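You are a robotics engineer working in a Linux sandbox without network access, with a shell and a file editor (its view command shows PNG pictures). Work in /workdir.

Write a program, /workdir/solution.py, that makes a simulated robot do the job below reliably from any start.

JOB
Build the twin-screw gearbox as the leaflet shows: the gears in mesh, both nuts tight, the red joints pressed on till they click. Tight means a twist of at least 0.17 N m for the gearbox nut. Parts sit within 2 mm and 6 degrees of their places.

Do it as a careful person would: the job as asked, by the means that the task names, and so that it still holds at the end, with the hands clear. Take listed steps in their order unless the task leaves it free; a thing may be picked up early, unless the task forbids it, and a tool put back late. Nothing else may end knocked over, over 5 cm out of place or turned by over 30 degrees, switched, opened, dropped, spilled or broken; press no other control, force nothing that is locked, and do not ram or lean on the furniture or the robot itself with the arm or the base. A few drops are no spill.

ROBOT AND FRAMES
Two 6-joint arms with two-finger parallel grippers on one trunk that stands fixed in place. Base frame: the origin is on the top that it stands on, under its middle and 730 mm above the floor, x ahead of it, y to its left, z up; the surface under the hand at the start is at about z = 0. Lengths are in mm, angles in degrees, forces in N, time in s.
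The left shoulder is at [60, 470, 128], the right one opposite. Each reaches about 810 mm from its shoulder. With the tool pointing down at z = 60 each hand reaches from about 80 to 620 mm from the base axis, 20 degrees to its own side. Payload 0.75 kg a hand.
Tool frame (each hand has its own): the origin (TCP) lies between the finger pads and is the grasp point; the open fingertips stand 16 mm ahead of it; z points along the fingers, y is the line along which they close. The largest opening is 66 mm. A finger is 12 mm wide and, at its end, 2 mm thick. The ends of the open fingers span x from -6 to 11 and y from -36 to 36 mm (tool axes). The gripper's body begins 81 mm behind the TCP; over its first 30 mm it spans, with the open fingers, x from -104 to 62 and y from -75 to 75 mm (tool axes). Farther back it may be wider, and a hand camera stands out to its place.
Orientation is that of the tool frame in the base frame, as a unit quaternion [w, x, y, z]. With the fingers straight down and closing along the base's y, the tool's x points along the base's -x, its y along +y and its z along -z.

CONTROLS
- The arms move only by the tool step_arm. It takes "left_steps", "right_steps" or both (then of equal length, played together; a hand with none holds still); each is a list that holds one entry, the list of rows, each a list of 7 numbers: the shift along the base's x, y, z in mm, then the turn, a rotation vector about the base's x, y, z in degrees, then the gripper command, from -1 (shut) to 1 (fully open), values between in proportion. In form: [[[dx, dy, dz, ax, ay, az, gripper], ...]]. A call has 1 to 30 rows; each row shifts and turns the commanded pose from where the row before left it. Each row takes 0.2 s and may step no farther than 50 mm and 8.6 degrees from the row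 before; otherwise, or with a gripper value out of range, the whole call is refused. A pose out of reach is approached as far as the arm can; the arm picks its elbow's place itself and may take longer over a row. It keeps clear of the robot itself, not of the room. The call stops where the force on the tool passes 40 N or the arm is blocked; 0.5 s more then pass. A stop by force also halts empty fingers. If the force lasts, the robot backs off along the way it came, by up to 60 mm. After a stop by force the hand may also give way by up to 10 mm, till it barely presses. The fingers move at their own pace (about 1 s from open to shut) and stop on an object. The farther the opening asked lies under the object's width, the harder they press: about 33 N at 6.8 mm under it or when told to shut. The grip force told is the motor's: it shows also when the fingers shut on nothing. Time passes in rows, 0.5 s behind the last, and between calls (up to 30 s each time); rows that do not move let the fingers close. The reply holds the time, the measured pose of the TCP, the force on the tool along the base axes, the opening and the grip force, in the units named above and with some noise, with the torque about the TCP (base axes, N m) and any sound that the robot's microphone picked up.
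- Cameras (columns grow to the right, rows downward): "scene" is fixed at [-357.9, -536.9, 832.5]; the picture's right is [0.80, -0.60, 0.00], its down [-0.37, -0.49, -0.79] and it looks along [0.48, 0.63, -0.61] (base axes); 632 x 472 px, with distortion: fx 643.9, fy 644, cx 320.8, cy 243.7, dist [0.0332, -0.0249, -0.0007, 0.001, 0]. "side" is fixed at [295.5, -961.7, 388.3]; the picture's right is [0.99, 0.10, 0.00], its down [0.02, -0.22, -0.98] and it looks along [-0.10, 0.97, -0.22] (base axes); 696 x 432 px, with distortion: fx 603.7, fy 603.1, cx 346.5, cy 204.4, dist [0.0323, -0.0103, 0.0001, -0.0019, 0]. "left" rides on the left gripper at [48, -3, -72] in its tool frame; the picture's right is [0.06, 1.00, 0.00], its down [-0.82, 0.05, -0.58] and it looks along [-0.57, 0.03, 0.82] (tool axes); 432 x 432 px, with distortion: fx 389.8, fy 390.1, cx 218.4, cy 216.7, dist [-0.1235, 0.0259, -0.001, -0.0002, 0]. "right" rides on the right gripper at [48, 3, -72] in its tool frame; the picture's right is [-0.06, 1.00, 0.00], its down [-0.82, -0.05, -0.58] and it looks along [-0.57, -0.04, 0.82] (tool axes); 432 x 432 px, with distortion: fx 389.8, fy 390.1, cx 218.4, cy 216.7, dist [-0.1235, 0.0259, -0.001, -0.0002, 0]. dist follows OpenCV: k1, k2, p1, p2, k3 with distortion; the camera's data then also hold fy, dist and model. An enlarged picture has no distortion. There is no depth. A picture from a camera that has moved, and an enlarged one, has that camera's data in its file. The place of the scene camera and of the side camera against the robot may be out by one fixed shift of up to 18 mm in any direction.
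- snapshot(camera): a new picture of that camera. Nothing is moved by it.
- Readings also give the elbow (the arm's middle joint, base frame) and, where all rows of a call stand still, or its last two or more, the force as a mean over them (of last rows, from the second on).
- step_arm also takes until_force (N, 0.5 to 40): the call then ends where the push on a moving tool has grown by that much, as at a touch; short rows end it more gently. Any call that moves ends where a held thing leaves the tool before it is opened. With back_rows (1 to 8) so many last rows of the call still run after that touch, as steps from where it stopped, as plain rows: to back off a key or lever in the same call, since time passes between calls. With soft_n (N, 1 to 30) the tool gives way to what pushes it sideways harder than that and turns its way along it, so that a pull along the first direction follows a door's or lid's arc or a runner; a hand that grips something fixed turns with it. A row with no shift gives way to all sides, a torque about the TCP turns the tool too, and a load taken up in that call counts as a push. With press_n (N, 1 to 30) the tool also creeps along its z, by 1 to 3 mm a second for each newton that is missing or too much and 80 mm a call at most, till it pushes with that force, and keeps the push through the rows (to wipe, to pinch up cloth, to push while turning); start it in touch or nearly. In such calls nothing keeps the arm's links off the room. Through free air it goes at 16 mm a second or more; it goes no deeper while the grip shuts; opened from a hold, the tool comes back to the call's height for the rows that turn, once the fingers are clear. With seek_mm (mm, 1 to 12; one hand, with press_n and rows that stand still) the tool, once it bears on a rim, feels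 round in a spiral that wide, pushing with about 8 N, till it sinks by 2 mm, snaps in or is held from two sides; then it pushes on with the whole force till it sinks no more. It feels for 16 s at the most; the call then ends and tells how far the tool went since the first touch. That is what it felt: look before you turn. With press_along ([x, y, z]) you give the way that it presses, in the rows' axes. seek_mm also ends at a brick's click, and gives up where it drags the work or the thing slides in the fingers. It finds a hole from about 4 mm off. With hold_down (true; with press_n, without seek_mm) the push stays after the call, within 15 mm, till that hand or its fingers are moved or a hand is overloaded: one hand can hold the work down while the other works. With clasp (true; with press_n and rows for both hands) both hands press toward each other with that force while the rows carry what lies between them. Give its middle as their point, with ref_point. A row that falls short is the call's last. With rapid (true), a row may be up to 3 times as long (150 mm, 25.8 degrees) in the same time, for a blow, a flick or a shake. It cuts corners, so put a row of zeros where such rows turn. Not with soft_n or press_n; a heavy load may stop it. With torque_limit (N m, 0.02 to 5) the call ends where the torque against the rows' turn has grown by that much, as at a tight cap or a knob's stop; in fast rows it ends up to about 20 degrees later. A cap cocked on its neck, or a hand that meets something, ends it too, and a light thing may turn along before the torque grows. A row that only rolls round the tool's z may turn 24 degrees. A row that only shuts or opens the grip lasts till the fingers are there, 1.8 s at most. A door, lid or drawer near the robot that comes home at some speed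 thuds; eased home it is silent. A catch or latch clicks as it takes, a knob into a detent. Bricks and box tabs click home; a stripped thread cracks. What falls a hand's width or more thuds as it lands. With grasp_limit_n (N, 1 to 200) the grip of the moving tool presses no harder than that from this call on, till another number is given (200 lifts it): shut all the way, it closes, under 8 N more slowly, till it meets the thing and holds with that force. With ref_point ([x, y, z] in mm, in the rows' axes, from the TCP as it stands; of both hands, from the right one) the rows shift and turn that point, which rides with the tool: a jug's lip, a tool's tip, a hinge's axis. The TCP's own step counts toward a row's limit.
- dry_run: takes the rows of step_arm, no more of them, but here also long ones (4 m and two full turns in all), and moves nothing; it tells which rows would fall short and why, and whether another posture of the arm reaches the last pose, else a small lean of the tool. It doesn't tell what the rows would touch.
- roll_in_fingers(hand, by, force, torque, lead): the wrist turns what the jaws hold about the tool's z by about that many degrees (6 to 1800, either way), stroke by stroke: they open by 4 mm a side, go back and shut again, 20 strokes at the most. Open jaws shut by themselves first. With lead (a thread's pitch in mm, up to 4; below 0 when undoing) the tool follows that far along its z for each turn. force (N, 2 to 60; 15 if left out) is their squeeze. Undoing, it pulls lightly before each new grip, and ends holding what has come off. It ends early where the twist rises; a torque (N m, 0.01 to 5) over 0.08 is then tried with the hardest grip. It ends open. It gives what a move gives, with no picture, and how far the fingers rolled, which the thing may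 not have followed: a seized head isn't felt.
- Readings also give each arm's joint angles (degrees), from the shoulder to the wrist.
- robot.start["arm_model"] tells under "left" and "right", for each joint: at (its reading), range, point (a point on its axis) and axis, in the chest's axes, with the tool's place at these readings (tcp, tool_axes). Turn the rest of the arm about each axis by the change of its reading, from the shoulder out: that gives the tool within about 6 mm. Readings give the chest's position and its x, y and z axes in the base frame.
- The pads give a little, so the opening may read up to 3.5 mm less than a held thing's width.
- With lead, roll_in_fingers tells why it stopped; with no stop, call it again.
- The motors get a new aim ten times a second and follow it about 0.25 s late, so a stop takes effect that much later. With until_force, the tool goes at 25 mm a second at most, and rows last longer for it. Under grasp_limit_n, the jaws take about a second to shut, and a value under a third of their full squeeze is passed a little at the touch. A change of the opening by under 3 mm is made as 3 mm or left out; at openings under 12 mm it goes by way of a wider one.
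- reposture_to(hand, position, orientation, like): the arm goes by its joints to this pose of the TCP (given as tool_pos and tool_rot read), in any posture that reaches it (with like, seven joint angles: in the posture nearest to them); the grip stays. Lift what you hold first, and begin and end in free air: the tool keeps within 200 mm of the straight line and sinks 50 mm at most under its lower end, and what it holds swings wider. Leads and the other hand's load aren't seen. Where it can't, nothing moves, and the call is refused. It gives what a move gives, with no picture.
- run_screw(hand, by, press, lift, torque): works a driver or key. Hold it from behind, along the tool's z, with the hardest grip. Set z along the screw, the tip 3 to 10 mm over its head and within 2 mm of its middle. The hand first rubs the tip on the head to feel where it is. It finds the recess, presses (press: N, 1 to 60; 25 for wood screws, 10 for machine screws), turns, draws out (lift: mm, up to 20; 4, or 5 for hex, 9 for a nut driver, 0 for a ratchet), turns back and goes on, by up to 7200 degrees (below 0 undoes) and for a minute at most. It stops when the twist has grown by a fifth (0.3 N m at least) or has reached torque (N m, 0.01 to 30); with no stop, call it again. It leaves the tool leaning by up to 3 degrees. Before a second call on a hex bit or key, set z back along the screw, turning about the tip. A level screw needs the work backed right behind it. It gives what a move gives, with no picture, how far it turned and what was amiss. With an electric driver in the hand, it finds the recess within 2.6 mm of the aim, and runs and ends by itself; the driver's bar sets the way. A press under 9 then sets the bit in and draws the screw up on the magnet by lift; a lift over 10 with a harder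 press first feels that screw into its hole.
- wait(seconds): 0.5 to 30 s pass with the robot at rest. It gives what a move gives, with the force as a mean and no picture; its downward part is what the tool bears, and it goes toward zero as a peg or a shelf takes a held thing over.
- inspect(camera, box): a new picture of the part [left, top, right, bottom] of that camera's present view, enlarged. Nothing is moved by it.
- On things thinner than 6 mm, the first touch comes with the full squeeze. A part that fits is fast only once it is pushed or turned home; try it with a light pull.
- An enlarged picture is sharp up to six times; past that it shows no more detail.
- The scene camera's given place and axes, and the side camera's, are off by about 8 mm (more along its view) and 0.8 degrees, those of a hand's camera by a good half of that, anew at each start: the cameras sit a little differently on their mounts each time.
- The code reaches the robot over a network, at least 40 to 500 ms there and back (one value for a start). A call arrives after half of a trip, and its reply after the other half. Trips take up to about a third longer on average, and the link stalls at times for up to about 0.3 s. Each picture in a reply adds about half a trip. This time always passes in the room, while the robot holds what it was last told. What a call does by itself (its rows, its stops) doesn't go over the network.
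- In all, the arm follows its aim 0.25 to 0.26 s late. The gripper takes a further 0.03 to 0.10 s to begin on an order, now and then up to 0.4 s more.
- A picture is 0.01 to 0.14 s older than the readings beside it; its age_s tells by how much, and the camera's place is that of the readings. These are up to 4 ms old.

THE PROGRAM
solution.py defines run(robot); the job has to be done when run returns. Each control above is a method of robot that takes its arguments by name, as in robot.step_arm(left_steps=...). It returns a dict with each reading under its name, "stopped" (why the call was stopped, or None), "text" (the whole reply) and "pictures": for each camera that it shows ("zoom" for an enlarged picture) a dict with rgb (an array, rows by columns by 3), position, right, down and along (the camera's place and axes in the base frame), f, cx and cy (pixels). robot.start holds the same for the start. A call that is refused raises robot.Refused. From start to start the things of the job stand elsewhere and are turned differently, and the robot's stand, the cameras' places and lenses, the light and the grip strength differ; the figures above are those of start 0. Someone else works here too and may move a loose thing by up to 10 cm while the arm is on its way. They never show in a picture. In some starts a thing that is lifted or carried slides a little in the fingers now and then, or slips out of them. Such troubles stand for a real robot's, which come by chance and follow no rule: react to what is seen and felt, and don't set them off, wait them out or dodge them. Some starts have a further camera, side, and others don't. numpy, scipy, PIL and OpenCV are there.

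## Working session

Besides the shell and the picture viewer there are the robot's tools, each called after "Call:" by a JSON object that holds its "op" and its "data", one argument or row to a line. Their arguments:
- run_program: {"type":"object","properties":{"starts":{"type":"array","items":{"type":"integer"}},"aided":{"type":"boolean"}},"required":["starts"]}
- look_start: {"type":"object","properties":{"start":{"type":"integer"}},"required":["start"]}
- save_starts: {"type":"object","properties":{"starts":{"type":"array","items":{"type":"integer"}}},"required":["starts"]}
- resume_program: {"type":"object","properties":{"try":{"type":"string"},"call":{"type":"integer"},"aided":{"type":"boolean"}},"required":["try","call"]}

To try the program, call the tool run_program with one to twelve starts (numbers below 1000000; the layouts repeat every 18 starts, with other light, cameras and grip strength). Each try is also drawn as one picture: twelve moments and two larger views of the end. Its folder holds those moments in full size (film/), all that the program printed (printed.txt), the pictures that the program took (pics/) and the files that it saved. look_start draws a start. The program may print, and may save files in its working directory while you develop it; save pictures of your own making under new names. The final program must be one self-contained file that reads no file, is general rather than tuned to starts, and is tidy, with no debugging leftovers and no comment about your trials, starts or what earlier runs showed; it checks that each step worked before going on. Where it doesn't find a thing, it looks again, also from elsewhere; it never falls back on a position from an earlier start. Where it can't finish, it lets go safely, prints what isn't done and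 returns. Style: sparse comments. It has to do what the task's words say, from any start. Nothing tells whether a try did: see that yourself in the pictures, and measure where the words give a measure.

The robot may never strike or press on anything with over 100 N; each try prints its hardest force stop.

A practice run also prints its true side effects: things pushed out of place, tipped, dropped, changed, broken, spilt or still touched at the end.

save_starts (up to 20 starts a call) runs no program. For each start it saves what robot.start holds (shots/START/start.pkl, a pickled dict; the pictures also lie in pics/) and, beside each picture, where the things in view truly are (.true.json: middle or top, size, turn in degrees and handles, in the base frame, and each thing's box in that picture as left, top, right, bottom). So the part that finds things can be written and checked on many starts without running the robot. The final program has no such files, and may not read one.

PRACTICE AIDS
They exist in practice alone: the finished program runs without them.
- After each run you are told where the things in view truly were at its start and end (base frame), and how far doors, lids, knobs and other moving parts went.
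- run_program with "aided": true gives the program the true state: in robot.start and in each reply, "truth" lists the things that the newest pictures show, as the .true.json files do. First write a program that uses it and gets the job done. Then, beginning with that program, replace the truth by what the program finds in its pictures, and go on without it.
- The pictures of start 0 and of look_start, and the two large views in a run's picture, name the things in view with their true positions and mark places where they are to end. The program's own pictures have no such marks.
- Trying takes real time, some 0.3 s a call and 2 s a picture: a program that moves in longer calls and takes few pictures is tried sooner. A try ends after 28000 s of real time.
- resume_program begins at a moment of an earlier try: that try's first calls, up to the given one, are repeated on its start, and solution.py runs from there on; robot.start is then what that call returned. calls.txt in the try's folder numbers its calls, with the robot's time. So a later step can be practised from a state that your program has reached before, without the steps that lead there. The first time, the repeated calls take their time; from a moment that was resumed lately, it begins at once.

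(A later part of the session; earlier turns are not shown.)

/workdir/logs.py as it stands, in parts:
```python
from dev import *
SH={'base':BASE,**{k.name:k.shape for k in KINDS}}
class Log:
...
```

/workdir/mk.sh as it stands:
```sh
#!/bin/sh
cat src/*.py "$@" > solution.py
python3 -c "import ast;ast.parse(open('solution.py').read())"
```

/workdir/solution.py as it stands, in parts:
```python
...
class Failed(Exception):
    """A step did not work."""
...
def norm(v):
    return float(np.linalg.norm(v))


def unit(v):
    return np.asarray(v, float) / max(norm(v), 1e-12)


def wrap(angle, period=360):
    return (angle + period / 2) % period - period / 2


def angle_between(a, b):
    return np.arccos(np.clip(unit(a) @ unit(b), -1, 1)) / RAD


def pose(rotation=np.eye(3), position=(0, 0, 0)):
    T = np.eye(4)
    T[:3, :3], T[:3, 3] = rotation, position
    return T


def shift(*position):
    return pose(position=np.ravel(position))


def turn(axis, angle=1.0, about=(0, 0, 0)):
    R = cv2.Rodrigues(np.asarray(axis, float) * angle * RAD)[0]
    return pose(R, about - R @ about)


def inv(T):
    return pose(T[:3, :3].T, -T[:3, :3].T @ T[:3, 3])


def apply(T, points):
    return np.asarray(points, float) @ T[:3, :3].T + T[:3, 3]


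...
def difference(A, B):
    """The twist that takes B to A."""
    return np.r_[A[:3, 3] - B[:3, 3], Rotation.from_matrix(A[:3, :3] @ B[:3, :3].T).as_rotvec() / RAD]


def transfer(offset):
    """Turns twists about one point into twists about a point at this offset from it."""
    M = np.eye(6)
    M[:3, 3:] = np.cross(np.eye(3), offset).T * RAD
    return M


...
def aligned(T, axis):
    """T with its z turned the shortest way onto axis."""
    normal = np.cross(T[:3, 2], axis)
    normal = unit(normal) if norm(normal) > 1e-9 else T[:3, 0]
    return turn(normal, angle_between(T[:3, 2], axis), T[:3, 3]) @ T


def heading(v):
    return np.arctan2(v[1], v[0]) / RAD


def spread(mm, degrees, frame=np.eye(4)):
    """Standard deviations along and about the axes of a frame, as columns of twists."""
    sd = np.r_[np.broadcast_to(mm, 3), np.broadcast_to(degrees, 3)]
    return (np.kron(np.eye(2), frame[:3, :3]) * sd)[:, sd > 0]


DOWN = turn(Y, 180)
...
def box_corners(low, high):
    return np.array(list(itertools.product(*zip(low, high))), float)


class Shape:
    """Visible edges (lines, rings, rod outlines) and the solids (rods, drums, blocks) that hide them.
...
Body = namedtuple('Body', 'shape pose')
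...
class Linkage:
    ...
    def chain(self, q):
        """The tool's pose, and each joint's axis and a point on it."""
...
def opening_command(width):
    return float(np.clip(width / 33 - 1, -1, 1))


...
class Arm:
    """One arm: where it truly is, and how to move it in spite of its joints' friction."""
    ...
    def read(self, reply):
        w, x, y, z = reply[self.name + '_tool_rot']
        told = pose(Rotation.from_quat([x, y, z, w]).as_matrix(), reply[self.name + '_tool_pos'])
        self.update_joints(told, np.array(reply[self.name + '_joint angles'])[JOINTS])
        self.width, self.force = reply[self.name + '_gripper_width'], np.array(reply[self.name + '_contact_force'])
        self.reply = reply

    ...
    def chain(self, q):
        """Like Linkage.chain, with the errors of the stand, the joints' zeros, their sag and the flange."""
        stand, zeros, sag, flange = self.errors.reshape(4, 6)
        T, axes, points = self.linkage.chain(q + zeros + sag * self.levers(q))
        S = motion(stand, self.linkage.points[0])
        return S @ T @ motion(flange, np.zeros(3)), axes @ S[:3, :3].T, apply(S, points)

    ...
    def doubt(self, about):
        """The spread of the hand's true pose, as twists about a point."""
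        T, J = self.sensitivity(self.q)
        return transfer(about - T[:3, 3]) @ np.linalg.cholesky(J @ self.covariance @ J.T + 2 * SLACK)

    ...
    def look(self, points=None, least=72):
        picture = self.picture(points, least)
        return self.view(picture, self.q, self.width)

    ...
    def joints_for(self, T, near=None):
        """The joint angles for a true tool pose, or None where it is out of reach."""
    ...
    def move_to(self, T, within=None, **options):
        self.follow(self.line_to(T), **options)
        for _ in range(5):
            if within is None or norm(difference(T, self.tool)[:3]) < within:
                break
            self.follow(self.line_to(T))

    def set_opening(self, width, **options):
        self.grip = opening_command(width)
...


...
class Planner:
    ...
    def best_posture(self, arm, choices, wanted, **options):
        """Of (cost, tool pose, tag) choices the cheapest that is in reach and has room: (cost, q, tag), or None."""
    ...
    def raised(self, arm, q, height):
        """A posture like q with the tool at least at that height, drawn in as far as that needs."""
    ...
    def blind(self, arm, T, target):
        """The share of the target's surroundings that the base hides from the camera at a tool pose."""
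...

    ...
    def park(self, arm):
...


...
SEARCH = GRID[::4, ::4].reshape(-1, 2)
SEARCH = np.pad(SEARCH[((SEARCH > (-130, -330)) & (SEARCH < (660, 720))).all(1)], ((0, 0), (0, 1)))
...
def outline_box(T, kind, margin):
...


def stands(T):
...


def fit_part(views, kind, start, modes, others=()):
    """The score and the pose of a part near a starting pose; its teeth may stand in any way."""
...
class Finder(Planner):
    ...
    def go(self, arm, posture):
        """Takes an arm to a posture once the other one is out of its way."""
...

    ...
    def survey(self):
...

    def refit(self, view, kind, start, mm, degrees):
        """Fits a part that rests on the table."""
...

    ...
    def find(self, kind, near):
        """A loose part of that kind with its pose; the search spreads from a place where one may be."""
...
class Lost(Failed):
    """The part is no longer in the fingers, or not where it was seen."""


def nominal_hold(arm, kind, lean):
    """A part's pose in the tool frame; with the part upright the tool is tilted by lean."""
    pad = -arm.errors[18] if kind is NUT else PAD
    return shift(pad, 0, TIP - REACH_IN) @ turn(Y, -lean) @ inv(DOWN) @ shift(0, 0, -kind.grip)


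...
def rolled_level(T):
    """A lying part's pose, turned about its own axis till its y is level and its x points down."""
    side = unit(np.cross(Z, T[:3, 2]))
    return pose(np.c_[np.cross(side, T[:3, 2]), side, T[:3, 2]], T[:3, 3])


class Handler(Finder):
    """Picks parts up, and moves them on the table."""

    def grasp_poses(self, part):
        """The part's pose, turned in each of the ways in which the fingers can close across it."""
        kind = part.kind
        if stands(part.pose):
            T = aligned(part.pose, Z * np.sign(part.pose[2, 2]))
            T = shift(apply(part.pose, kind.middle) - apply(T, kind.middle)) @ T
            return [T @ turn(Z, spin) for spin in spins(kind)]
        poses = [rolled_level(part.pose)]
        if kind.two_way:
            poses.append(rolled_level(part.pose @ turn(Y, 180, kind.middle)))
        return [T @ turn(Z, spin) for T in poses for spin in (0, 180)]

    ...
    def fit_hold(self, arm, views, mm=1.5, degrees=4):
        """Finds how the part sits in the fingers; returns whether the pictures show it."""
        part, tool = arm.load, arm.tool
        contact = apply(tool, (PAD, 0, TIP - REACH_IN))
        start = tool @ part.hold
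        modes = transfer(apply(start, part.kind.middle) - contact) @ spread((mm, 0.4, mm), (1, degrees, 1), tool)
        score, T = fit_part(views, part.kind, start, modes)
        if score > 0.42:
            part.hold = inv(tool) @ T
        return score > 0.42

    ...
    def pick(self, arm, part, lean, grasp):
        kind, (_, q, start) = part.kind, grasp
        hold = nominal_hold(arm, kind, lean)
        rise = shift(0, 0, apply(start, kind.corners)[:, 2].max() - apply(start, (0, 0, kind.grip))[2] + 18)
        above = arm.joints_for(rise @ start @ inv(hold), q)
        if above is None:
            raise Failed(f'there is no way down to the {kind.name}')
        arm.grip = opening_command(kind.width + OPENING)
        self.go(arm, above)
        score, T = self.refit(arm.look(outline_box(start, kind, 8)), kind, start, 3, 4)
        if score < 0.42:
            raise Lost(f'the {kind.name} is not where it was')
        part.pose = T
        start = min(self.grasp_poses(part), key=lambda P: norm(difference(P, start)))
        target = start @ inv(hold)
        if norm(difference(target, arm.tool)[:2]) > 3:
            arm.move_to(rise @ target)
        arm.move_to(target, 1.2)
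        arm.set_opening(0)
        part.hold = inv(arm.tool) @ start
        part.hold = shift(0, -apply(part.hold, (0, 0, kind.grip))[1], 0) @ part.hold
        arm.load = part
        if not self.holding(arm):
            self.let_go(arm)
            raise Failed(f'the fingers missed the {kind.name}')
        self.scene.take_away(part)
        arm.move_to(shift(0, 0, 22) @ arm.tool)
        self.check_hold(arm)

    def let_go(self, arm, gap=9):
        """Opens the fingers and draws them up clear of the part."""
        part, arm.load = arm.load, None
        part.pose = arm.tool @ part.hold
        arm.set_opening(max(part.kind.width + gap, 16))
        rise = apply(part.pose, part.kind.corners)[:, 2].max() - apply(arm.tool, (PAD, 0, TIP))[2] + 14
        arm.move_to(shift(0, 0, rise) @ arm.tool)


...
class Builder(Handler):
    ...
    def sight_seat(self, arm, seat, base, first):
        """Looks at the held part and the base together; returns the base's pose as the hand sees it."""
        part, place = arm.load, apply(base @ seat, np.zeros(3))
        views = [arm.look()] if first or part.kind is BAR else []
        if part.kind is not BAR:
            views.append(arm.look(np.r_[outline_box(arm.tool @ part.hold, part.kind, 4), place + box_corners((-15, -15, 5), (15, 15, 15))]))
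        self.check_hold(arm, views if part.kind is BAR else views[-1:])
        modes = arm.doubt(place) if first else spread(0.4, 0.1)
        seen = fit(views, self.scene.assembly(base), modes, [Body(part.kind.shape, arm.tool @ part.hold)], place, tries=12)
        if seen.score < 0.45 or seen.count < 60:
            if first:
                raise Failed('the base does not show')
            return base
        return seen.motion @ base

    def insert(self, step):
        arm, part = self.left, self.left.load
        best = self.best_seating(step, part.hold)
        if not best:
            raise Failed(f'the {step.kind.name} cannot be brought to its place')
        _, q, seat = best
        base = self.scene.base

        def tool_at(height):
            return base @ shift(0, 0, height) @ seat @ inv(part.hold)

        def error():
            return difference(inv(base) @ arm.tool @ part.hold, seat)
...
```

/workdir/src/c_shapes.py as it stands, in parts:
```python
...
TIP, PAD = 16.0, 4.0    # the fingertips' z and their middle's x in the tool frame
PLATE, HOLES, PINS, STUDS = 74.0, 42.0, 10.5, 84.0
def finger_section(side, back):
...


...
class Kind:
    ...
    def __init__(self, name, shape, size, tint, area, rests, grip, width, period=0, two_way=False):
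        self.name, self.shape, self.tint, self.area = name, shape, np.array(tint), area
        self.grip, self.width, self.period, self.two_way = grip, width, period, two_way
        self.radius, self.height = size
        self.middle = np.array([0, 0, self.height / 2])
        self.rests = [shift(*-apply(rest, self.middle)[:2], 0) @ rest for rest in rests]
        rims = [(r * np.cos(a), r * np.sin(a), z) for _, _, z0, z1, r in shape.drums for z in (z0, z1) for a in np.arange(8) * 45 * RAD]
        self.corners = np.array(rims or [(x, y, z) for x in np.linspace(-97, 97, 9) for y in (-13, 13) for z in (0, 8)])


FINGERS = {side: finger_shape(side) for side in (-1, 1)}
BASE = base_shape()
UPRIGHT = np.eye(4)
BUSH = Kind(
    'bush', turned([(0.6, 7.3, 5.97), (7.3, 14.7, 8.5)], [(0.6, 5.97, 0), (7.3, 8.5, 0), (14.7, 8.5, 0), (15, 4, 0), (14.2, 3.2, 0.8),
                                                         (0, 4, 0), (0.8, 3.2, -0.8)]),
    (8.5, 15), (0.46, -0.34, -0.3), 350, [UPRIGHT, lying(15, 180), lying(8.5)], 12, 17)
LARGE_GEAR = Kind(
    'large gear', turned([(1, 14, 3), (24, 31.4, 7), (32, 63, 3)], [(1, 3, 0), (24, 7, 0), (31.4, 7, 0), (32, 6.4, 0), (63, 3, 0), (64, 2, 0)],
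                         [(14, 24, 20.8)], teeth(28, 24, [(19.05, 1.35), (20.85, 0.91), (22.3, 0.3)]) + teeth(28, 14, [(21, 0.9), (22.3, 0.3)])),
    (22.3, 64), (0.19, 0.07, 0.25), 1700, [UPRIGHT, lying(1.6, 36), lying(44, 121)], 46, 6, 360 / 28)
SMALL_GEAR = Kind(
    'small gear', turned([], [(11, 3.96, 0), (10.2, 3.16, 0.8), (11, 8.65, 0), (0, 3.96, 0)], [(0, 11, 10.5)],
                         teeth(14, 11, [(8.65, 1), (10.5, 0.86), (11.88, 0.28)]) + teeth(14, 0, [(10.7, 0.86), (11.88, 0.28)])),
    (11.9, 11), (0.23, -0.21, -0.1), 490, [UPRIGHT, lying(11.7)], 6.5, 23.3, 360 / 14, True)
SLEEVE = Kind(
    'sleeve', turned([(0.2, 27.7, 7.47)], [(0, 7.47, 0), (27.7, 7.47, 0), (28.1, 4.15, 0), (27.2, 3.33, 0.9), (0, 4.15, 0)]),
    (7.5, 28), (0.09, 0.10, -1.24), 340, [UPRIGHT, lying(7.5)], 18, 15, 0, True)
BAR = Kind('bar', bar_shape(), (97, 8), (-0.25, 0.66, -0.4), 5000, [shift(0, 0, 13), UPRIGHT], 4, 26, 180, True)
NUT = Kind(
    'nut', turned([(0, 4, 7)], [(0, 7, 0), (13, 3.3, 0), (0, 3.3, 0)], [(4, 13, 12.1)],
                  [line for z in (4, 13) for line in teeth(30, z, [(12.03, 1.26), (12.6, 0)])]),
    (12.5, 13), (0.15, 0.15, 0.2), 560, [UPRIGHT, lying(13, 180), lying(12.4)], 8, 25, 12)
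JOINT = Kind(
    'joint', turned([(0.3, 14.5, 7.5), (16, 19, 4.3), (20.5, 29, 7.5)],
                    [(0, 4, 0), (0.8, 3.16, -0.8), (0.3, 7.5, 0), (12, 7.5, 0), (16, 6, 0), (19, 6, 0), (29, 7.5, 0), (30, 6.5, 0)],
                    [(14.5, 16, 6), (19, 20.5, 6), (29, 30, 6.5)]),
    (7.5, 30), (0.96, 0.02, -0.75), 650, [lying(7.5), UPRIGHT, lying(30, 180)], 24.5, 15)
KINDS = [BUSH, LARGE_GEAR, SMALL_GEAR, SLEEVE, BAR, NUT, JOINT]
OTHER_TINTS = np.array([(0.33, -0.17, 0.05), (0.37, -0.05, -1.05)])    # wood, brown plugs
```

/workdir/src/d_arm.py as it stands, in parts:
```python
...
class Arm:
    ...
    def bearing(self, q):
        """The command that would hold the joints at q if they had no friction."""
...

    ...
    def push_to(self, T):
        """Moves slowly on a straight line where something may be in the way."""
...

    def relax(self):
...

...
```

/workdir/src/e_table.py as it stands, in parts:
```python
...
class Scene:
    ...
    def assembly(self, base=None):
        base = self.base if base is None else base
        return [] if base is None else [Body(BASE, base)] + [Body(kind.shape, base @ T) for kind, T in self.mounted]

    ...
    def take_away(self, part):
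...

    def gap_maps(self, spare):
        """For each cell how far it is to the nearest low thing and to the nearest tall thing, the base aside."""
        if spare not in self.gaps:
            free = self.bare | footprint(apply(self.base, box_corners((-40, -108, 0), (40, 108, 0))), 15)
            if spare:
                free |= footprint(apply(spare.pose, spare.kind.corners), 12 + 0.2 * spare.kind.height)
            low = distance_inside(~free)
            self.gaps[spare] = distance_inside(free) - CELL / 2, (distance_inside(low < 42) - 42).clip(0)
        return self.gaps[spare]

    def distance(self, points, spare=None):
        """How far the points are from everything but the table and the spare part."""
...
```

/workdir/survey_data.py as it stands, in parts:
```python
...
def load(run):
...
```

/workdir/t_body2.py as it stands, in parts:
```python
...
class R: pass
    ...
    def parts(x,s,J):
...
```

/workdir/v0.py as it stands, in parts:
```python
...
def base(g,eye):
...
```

```bash
cd /workdir && cat > src/h_handle.py <<'EOF'
# ---------------------------------------------------------------- picking up and putting down

REACH_IN = 3.0    # how far the fingertips go beyond the middle of the contact
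OPENING = 15.0    # how much wider than a part the fingers open
TIPS = np.array(finger_section(1, 0))
SPOTS = SEARCH[((SEARCH[:, :2] > (60, -120)) & (SEARCH[:, :2] < (520, 500))).all(1)]

Grasp = namedtuple('Grasp', 'cost arm hold posture pose')


class Lost(Failed):
    """The part is no longer in the fingers, or not where it was seen."""


def nominal_hold(arm, kind, lean):
    """A part's pose in the tool frame; with the part upright the tool is tilted by lean."""
    pad = -arm.errors[18] if kind is NUT else PAD
    return shift(pad, 0, TIP - REACH_IN) @ turn(Y, -lean) @ inv(DOWN) @ shift(0, 0, -kind.grip)


def spins(kind):
    return np.arange(0, 359, kind.period or 15)


def tilt_of(T):
    return angle_between(T[:3, 2], -Z)


def above_table(T):
    return shift(0, 0, max(0, 1.5 - apply(T, TIPS)[:, 2].min())) @ T


def rolled_level(T):
    """A lying part's pose, turned about its own axis till its y is level and its x points down."""
    side = unit(np.cross(Z, T[:3, 2]))
    return pose(np.c_[np.cross(side, T[:3, 2]), side, T[:3, 2]], T[:3, 3])


def grasp_poses(part):
    """The part's pose, turned in each of the ways in which the fingers can close across it."""
    kind = part.kind
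    if stands(part.pose):
        T = aligned(part.pose, Z * np.sign(part.pose[2, 2]))
        T = shift(apply(part.pose, kind.middle) - apply(T, kind.middle)) @ T
        return [T @ turn(Z, spin) for spin in spins(kind)]
    poses = [rolled_level(part.pose)]
    if kind.two_way:
        poses.append(rolled_level(part.pose @ turn(Y, 180, kind.middle)))
    return [T @ turn(Z, spin) for T in poses for spin in (0, 180)]


class Handler(Finder):
    """Picks parts up, and moves them on the table."""

    def grasps(self, arm, part, leans):
        """The best grasp for each lean that has one."""
        for lean in leans:
            hold, choices = nominal_hold(arm, part.kind, lean), []
            for P in grasp_poses(part):
                T = above_table(P @ inv(hold))
                if tilt_of(T) < 52:
                    choices.append((tilt_of(T) / 12 + 10 * self.blind(arm, shift(25 * Z) @ T, part.place), T, P))
            best = self.best_posture(arm, choices, 10, width=part.kind.width + OPENING, spare=part)
            if best:
                yield Grasp(best[0], arm, hold, *best[1:])

    def holding(self, arm):
        return -4 < arm.width - arm.load.kind.width < 2

    def fit_hold(self, arm, views, mm, degrees, others):
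        """Finds how the part sits in the fingers; returns whether the pictures show it."""
        part, tool = arm.load, arm.tool
        contact = apply(tool, (PAD, 0, TIP - REACH_IN))
        start = tool @ part.hold
        modes = transfer(apply(start, part.kind.middle) - contact) @ spread((mm, 0.4, mm), (1, degrees, 1), tool)
        score, T = fit_part(views, part.kind, start, modes, others)
        if score > 0.42:
            part.hold = inv(tool) @ T
        return score > 0.42

    def check_hold(self, arm, views=(), others=()):
        kind = arm.load.kind
        if not self.holding(arm):
            raise Lost(f'the {kind.name} is not in the fingers')
        if views and self.fit_hold(arm, views, 1.5, 4, others):
            return
        views = [arm.look(outline_box(arm.tool @ arm.load.hold, kind, 8))]
        if not any(self.fit_hold(arm, views, mm, degrees, others) for mm, degrees in ((1.5, 4), (4, 12))):
            raise Failed(f'the {kind.name} does not show in the fingers')

    def pick(self, part, grasp, lift=22):
        kind, arm, start = part.kind, grasp.arm, grasp.pose
        rise = shift(0, 0, apply(start, kind.corners)[:, 2].max() - apply(start, (0, 0, kind.grip))[2] + 18)
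        above = arm.joints_for(rise @ start @ inv(grasp.hold), grasp.posture)
        if above is None:
            raise Failed(f'there is no way down to the {kind.name}')
        arm.grip = opening_command(kind.width + OPENING)
        self.go(arm, above)
        score, T = self.refit(arm.look(outline_box(start, kind, 8)), kind, start, 3, 4)
        say(' pick', score, difference(T, start))
        if score < 0.42:
            raise Lost(f'the {kind.name} is not where it was')
        part.pose = T
        start = min(grasp_poses(part), key=lambda P: norm(difference(P, start)))
        target = above_table(start @ inv(grasp.hold))
        if norm(difference(target, arm.tool)[:2]) > 3:
            arm.move_to(rise @ target)
        for height in (7, 0):
            arm.move_to(shift(0, 0, height) @ target)
        say(' at', difference(arm.tool, target))
        arm.set_opening(0)
        part.hold = inv(arm.tool) @ start
        part.hold = shift(0, -apply(part.hold, (0, 0, kind.grip))[1], 0) @ part.hold
        arm.load = part
        if not self.holding(arm):
            self.let_go(arm)
            raise Lost(f'the fingers missed the {kind.name}')
        self.scene.take_away(part)
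        arm.move_to(shift(0, 0, lift) @ arm.tool)
        self.check_hold(arm)
        say(' hold', difference(part.hold, grasp.hold), arm.width)

    def let_go(self, arm):
        """Opens the fingers and draws them up clear of the part."""
        arm.relax()
        part, arm.load = arm.load, None
        part.pose = arm.tool @ part.hold
        arm.set_opening(max(part.kind.width + 10, 18))
        rise = apply(part.pose, part.kind.corners)[:, 2].max() - apply(arm.tool, TIPS)[:, 2].min() + 14
        arm.move_to(shift(0, 0, rise) @ arm.tool)

    def free_spots(self, arm, part):
        """Places on the table, with their costs, from which the left hand can well take a part."""
        reach = [np.linalg.norm((SPOTS - a.shoulder)[:, :2], axis=1) for a in (self.left, arm)]
        gap = self.scene.distance(SPOTS + 10 * Z, part)
        to_base = BASE.distance(apply(inv(self.scene.base), SPOTS + 5 * Z))
        cost = (45 - gap).clip(0) / 4 + (80 - to_base).clip(0) / 12 + np.linalg.norm(SPOTS - part.place, axis=1) / 150
        cost += (abs(reach[0] - 390) - 150).clip(0) / 8 + (reach[1] - 560).clip(0) / 30
        cost += (170 - np.linalg.norm(SPOTS, axis=1)).clip(0) / 10 + 1000 * (gap < part.kind.width / 2 + 8)
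        return [(cost[k], SPOTS[k]) for k in np.argsort(cost)[:14] if cost[k] < 1000]

    def best_rest(self, arm, part, hold):
        """Where to put a part down, upright if that can be: (cost, posture, the part's pose), or None."""
        kind, choices = part.kind, []
        rests = [(0, UPRIGHT)] + [(9, rest @ turn(Z, spin)) for rest in kind.rests for spin in (0, 180) if abs(rest[2, 2]) < 0.1]
        for more, rest in rests:
            tilt = tilt_of(rest @ inv(hold))
            for (cost, spot), yaw in itertools.product(self.free_spots(arm, part) if tilt < 58 else [], range(0, 360, 30)):
                P = shift(spot) @ turn(Z, yaw) @ rest
                if kind is BAR:
                    cost += max(0, 15 - self.scene.distance(apply(P, kind.corners), part).min())
                choices.append((more + cost + tilt / 12, P @ inv(hold), P))
        return self.best_posture(arm, choices, 10, width=kind.width + OPENING, spare=part, loaded=False)

    def put_down(self, arm):
        part = arm.load
        best = self.best_rest(arm, part, part.hold)
        if not best:
            raise Failed(f'there is no place for the {part.kind.name}')
        _, q, rest = best
        say(' put down at', rest[:3, 3], rest[:3, 2], best[0])
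        self.go(arm, self.raised(arm, q, arm.chain(q)[0][2, 3] + 25))
        self.check_hold(arm)
        arm.move_to(shift(0, 0, 6) @ rest @ inv(part.hold))
        arm.push_to(shift(0, 0, -2.5) @ rest @ inv(part.hold))
        say(' down', difference(arm.tool @ part.hold, rest), arm.force)
        self.let_go(arm)
        part.pose = rest
        self.scene.put(part)


EOF
cat > src/i_build.py <<'EOF'
# ---------------------------------------------------------------- building

# seat: the part's pose on the base; gates: the heights over it at which the part meets a pin or a hole
Step = namedtuple('Step', 'kind seat gates')


def leaflet():
    def pair(kind, y, z, *gates):
        return [Step(kind, shift(0, side * y, z), gates) for side in (-1, 1)]
    return [*pair(BUSH, HOLES, 67, 7), *pair(LARGE_GEAR, HOLES, 68, 14), *pair(SMALL_GEAR, PINS, 82, 17, 10.5),
            *pair(SLEEVE, STUDS, PLATE, 48.2), Step(BAR, shift(0, 0, 102) @ turn(Z, 90), (20.3,)),
            *pair(NUT, STUDS, 110, 12.2), *pair(BUSH, HOLES, 103, 29, 7), *pair(JOINT, HOLES, 120, 12)]


def mesh(kind, T):
    """The way a gear's teeth stand, as a complex number that is the same for all four gears when they mesh."""
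    side = np.sign(T[1, 3])
    sense = side if kind is SMALL_GEAR else -side
    return side * np.exp(2j * np.pi * sense * heading(T[:3, 0]) / kind.period), sense


class Insertion:
    """Takes a held part down to its seat, by the base's pose as the hand's camera last showed it."""

    def __init__(self, builder, step, seat):
        self.builder, self.scene, self.arm, self.part = builder, builder.scene, builder.left, builder.left.load
        self.kind, self.gates, self.seat, self.base = step.kind, step.gates, seat, builder.scene.base
        self.clear = self.gates[0] + 10 * (self.kind is BAR)

    def tool_at(self, height):
        return self.base @ shift(0, 0, height) @ self.seat @ inv(self.part.hold)

    @property
    def error(self):
        return difference(inv(self.base) @ self.arm.tool @ self.part.hold, self.seat)

    def sight_base(self, views, modes, others=()):
        place = apply(self.base @ self.seat, np.zeros(3))
        seen = fit(views, self.scene.assembly(self.base), modes, others, place, tries=12)
        say('  base', seen.score, seen.count, difference(seen.motion @ self.base @ self.seat, self.base @ self.seat))
        if seen.score > 0.45 and seen.count > 60:
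            self.base = seen.motion @ self.base
            return True
        return False

    def sight(self, first=False):
        """Looks at the held part and the base together."""
        arm, part, mouth = self.arm, self.part, apply(self.base @ self.seat, (0, 0, self.gates[0]))
        views = [arm.look()] if first or self.kind is BAR else []
        if self.kind is not BAR:
            views.append(arm.look(np.r_[outline_box(arm.tool @ part.hold, self.kind, 4), mouth + box_corners((-20,) * 3, (20, 20, 0))]))
        before = part.hold
        self.builder.check_hold(arm, views[-1:], self.scene.assembly(self.base))
        say('  hold', difference(part.hold, before))
        held = [Body(self.kind.shape, arm.tool @ part.hold)]
        if not self.sight_base(views, arm.doubt(mouth) if first else spread(0.5, 0.1), held) and first:
            raise Failed('the base does not show')
        if self.kind in GEARS:
            self.match_teeth(views, held)

    def match_teeth(self, views, held):
        """Turns the seat so that the gear's teeth fall between those of the gears that are in place."""
        wanted = 0
        for kind, T in self.scene.mounted:
            if kind in GEARS:
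                score, seen = fit_part(views, kind, self.base @ T, spread(0.25, 0), held + self.scene.assembly(self.base))
                say('  teeth', kind.name, score, difference(seen, self.base @ T))
                if score > 0.35:
                    T[:3, :3] = turn(Z, heading((inv(self.base) @ seen)[:3, 0]))[:3, :3]
                wanted += mesh(kind, T)[0] / (T[1, 3] - self.seat[1, 3]) ** 2
        own, sense = mesh(self.kind, self.seat)
        self.seat = self.seat @ turn(Z, sense * np.angle(wanted / own) / (2 * np.pi) * self.kind.period)

    def line_up(self):
        """Comes down in stages, each of which corrects the one before without a joint having to turn back."""
        self.arm.move_to(self.tool_at(self.clear + 6))
        self.sight()
        for heights in ((3.5, 1), (7, 3.5, 1), (7, 3.5, 1)):
            for height in heights:
                self.arm.move_to(self.tool_at(self.gates[0] + height))
                say('  line', self.error - (0, 0, self.gates[0], 0, 0, 0))
            if norm(self.error[:2]) < 0.7:
                break

    def seek(self):
        self.arm.step([np.zeros(6)] * 2, press_n=6, seek_mm=3, press_along=[0, 0, -1])
        say('  seek', self.error, self.arm.force, self.arm.reply['stopped'])

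    def lower(self):
        """Returns whether the part has passed all its gates."""
        for gate in self.gates:
            if self.error[2] > gate - 3:
                self.arm.push_to(self.tool_at(gate - 5))
                say('  gate', gate, self.error, self.arm.force)
            if self.error[2] > gate - 2.5:
                self.seek()
            if self.error[2] > gate - 2.5 or not self.builder.holding(self.arm):
                return False
            self.base = shift(*apply(pose(self.base[:3, :3]), self.error[:3] * (1, 1, 0))) @ self.base
        self.arm.push_to(self.tool_at(-2))
        say('  seat', self.error, self.arm.force, self.arm.width)
        return True

    def screw(self):
        arm = self.arm
        arm.push_to(self.tool_at(self.gates[0] - 4))
        say('  touch', self.error, arm.force)
        for _ in range(6):
            arm.read(arm.robot.roll_in_fingers(hand=arm.name, by=1800, force=15, torque=0.25, lead=1))
            say('  roll', self.error, arm.q, arm.width, arm.reply['stopped'], '|', arm.reply['text'][:300], list(arm.reply))
            if arm.reply['stopped']:
                break
        arm.command = arm.q
        return True

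    def press(self):
        arm = self.arm
        for force in (10, 20, 30):
            arm.step([np.zeros(6)] * 8, press_n=force, press_along=[0, 0, -1])
            say('  press', self.error, arm.force, arm.reply['stopped'], '|', arm.reply['text'][:200], [l for l in arm.reply['text'].split('\n') if 'click' in l])

    def run(self):
        self.sight(True)
        for _ in range(4):
            self.line_up()
            if self.kind is NUT:
                self.screw()
                break
            through = self.lower()
            if through and self.kind is JOINT:
                self.press()
            self.sight()
            say('  seen', self.error)
            if through and self.error[2] < 1.5:
                break
            self.arm.move_to(self.tool_at(self.clear + 12))
        else:
            raise Failed(f'the {self.kind.name} does not go in')
        self.builder.let_go(self.arm)
        place = self.base @ self.seat
        view = self.arm.look(outline_box(place, self.kind, 10))
        self.sight_base([view], spread(0.7, 0.15), [Body(self.kind.shape, place)])
        place = self.base @ self.seat
        score, T = fit_part([view], self.kind, place, spread((1, 1, 3), (2, 2, 0.5)), self.scene.assembly(self.base))
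        say('  placed', score, difference(T, place))
        self.scene.mounted.append((self.kind, self.seat))


class Builder(Handler):
    def best_seating(self, step, hold):
        choices = []
        for spin in spins(step.kind):
            seat = step.seat @ turn(Z, spin)
            T = self.scene.base @ seat @ inv(hold)
            inward = T[:3, 0] @ self.scene.base[:3, 1] * np.sign(seat[1, 3])
            choices.append((tilt_of(T) / 6 - inward, T, seat))
        return self.best_posture(self.left, choices, 6, width=step.kind.width + 10, loaded=False)

    def fetch(self, step):
        """Gets a part into the left hand, by way of a better place on the table if need be."""
        near = self.left.shoulder * (1, 1, 0) + (200, -200, 0)
        for moves in range(4):
            part, plans = self.find(step.kind, near), []
            for grasp in self.grasps(self.left, part, [0] if step.kind is NUT else (0, 10, -10, 20, -20, 30, -30, 45, -45, 60, -60)):
                seating = self.best_seating(step, grasp.hold)
                if seating:
                    plans.append((grasp.cost + seating[0], True, grasp))
                if seating and plans[-1][0] < 2:
                    break
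            if min([plan[0] for plan in plans], default=99) > 9:
                for arm in self.arms:
                    for grasp in self.grasps(arm, part, (0, 15, -15, 30, -30, 45, -45, 90, -90, 135, -135)):
                        rest = self.best_rest(arm, part, grasp.hold)
                        if rest:
                            plans.append((grasp.cost + rest[0] + 7 + 10 * moves + 8 * (step.kind is JOINT), False, grasp))
            if not plans:
                raise Failed(f'the {step.kind.name} cannot be grasped')
            cost, direct, grasp = min(plans, key=lambda plan: plan[0])
            say(step.kind.name, part.place, part.pose[:3, 2], grasp.arm.name, 'direct', direct, 'cost', cost, grasp.cost, 'lean', wrap(heading(grasp.hold[[2, 0], 2]) - 180), grasp.posture)
            self.pick(part, grasp)
            if direct:
                return
            self.put_down(grasp.arm)
            near = part.place
        raise Failed(f'the {step.kind.name} cannot be taken the right way up')

    def insert(self, step):
        best = self.best_seating(step, self.left.load.hold)
        if not best:
            raise Failed(f'the {step.kind.name} cannot be brought to its place')
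        say(' insert', best[0], best[1])
        insertion = Insertion(self, step, best[2])
        above = self.left.joints_for(insertion.tool_at(insertion.clear + 16), best[1])
        if above is None:
            raise Failed(f'there is no way down for the {step.kind.name}')
        self.go(self.left, above)
        insertion.run()


EOF
python3 - <<'EOF'
s=open('/workdir/src/c_shapes.py').read()
s=s.replace("""KINDS = [BUSH, LARGE_GEAR, SMALL_GEAR, SLEEVE, BAR, NUT, JOINT]
""","""KINDS, GEARS = [BUSH, LARGE_GEAR, SMALL_GEAR, SLEEVE, BAR, NUT, JOINT], [LARGE_GEAR, SMALL_GEAR]
""")
s=s.replace("""        self.radius, self.height = size
""","""        self.radius, self.height = size
        self.toothless = Shape((), shape.rings, shape.rods, shape.drums) if 0 < period < 90 else shape
""")
open('/workdir/src/c_shapes.py','w').write(s)
s=open('/workdir/src/e_table.py').read()
s=s.replace("[Body(kind.shape, base @ T) for kind, T in self.mounted]","[Body(kind.toothless, base @ T) for kind, T in self.mounted]")
s=s.replace("""    def gap_maps(self""","""    def put(self, part):
        self.parts.append(part)
        self.gaps = {}

    def gap_maps(self""")
s=s.replace("12 + 0.2 * spare.kind.height","20 + 0.2 * spare.kind.height")
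open('/workdir/src/e_table.py','w').write(s)
EOF
cat > dbg.py <<'EOF'

# ======== development wrapper
import pickle, sys, time, traceback, os, io, base64, zlib
np.set_printoptions(precision=2, suppress=True, linewidth=200)
FITS, MOVES, TEXTS, _fit, _send = [], [], [], fit, Arm.send
def _who(n=2):
    f = sys._getframe(n); out = []
    while f and len(out) < 3 and f.f_code.co_name != 'run':
        if f.f_code.co_name[0] != '<': out.append(f.f_code.co_name)
        f = f.f_back
    return '<'.join(out)
def _names():
    return {id(BASE): 'base', **{id(k.toothless): k.name + '-' for k in KINDS}, **{id(k.shape): k.name for k in KINDS}, **{id(s): 'finger' for s in FINGERS.values()}}
PICS = {}
def fit(views, bodies, modes, others=(), about=None, tries=8):
    r = _fit(views, bodies, modes, others, about, tries)
    N = _names(); pack = lambda bs, M=np.eye(4): [(N.get(id(s), '?'), M @ T) for s, T in bs]
    for v in views:
        if not hasattr(v, 'n'):
            v.n = len(PICS); PICS[v.n] = dict(jpg=cv2.imencode('.png', v.rgb)[1], f=v.f, c=v.centre, camera=v.camera, fingers=[T for _, T in v.fingers], call=CALLS[0])
    FITS.append(dict(who=_who(), views=[v.n for v in views], bodies=pack(bodies, r.motion), start=pack(bodies), others=pack(others), score=r.score, count=r.count, modes=modes, about=about))
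    return r
def _dsend(self, commands, stride=36, **o):
    q0, c0 = self.q, self.command
    r = _send(self, commands, stride, **o)
    MOVES.append(dict(arm=self.name, who=_who(), q0=q0, c0=c0, commands=commands, q=self.q, stopped=r, force=self.force, o=o, call=CALLS[0], bearing=self.bearing(self.q)))
    return r
Arm.send = _dsend
CALLS = [0]
class Counting:
    def __init__(self, robot): self._r = robot; self.start = robot.start; self.Refused = robot.Refused; self.clock = 0
    def __getattr__(self, n):
        def call(**k):
            CALLS[0] += 1
            r = getattr(self._r, n)(**k); self.clock = r.get("clock", self.clock)
            TEXTS.append((CALLS[0], n, {a: b for a, b in k.items() if 'steps' not in a}, r['text']))
            extra = {a: r[a] for a in r if 'sound' in a or 'heard' in a}
            if extra or r.get('stopped'): say('   !', n, r.get('stopped'), extra)
            return r
        return call
def say(*a): print('[%d]' % CALLS[0], *[round(float(x), 2) if isinstance(x, (float, np.floating)) else x for x in a], flush=True)
class _P(pickle.Pickler):
    def persistent_id(s, o):
        if isinstance(o, Kind): return 'K' + o.name
        if isinstance(o, Counting): return 'robot'
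        if isinstance(o, type) and o.__name__ in globals() and globals()[o.__name__] is o: return 'C' + o.__name__
    def reducer_override(s, o):
        if type(o).__name__ in ('Builder', 'Arm', 'Scene', 'Part', 'Linkage'): return object.__new__, (type(o),), o.__dict__
        return NotImplemented
def checkpoint(B, k):
    B.scene.gaps = {}
    f = io.BytesIO()
    for a in B.arms: a.reply = None; a.lens = {**a.lens, 'rgb': np.zeros_like(a.lens['rgb'])}
    _P(f).dump((B, k, CALLS[0])); open('ck_%02d_%d.pkl' % (k, CALLS[0]), 'wb').write(zlib.compress(f.getvalue()))
def restore(robot, blob):
    class U(pickle.Unpickler):
        def persistent_load(s, p): return robot if p == 'robot' else globals()[p[1:]] if p[0] == 'C' else {k.name: k for k in KINDS}[p[1:]]
    B, k, CALLS[0] = U(io.BytesIO(zlib.decompress(base64.b64decode(blob)))).load()
    return B, k
_main = experiment if 'experiment' in globals() else run
EXTRA = {}
def run(robot):
    robot = Counting(robot)
    try: _main(robot)
    except BaseException: traceback.print_exc(limit=-6, file=sys.stdout)
    pickle.dump(dict(fits=FITS, moves=MOVES, pics=PICS, texts=TEXTS, **EXTRA), open('log.pkl', 'wb'))
    print('calls', CALLS[0], 'clock', robot.clock, 'cpu %.0f' % time.process_time())
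EOF
cat > exp3.py <<'EOF'
def experiment(robot):
    if 'BLOB' in globals(): B,k0=restore(robot,BLOB)
    else:
        B=Builder(robot);B.survey();k0=0
    for k,step in list(enumerate(leaflet()))[k0:]:
        checkpoint(B,k)
        if not B.left.load: B.fetch(step)
        checkpoint(B,k)
        B.insert(step)
    B.park(B.left)
EOF
cat > ck.sh <<'EOF'
#!/bin/sh
# ck.sh RUN NAME : append a checkpoint to solution.py
f=$(ls runs/$1/ck_$2.pkl | head -1); echo $f
echo "BLOB='$(base64 -w0 $f)'" >> solution.py; wc -c solution.py
EOF
chmod +x ck.sh
sed -i "s/SH={'base':BASE,/SH={'base':BASE,**{k.name+'-':k.toothless for k in KINDS},/" logs.py
./mk.sh exp3.py dbg.py && echo ok
```

```text
ok
```

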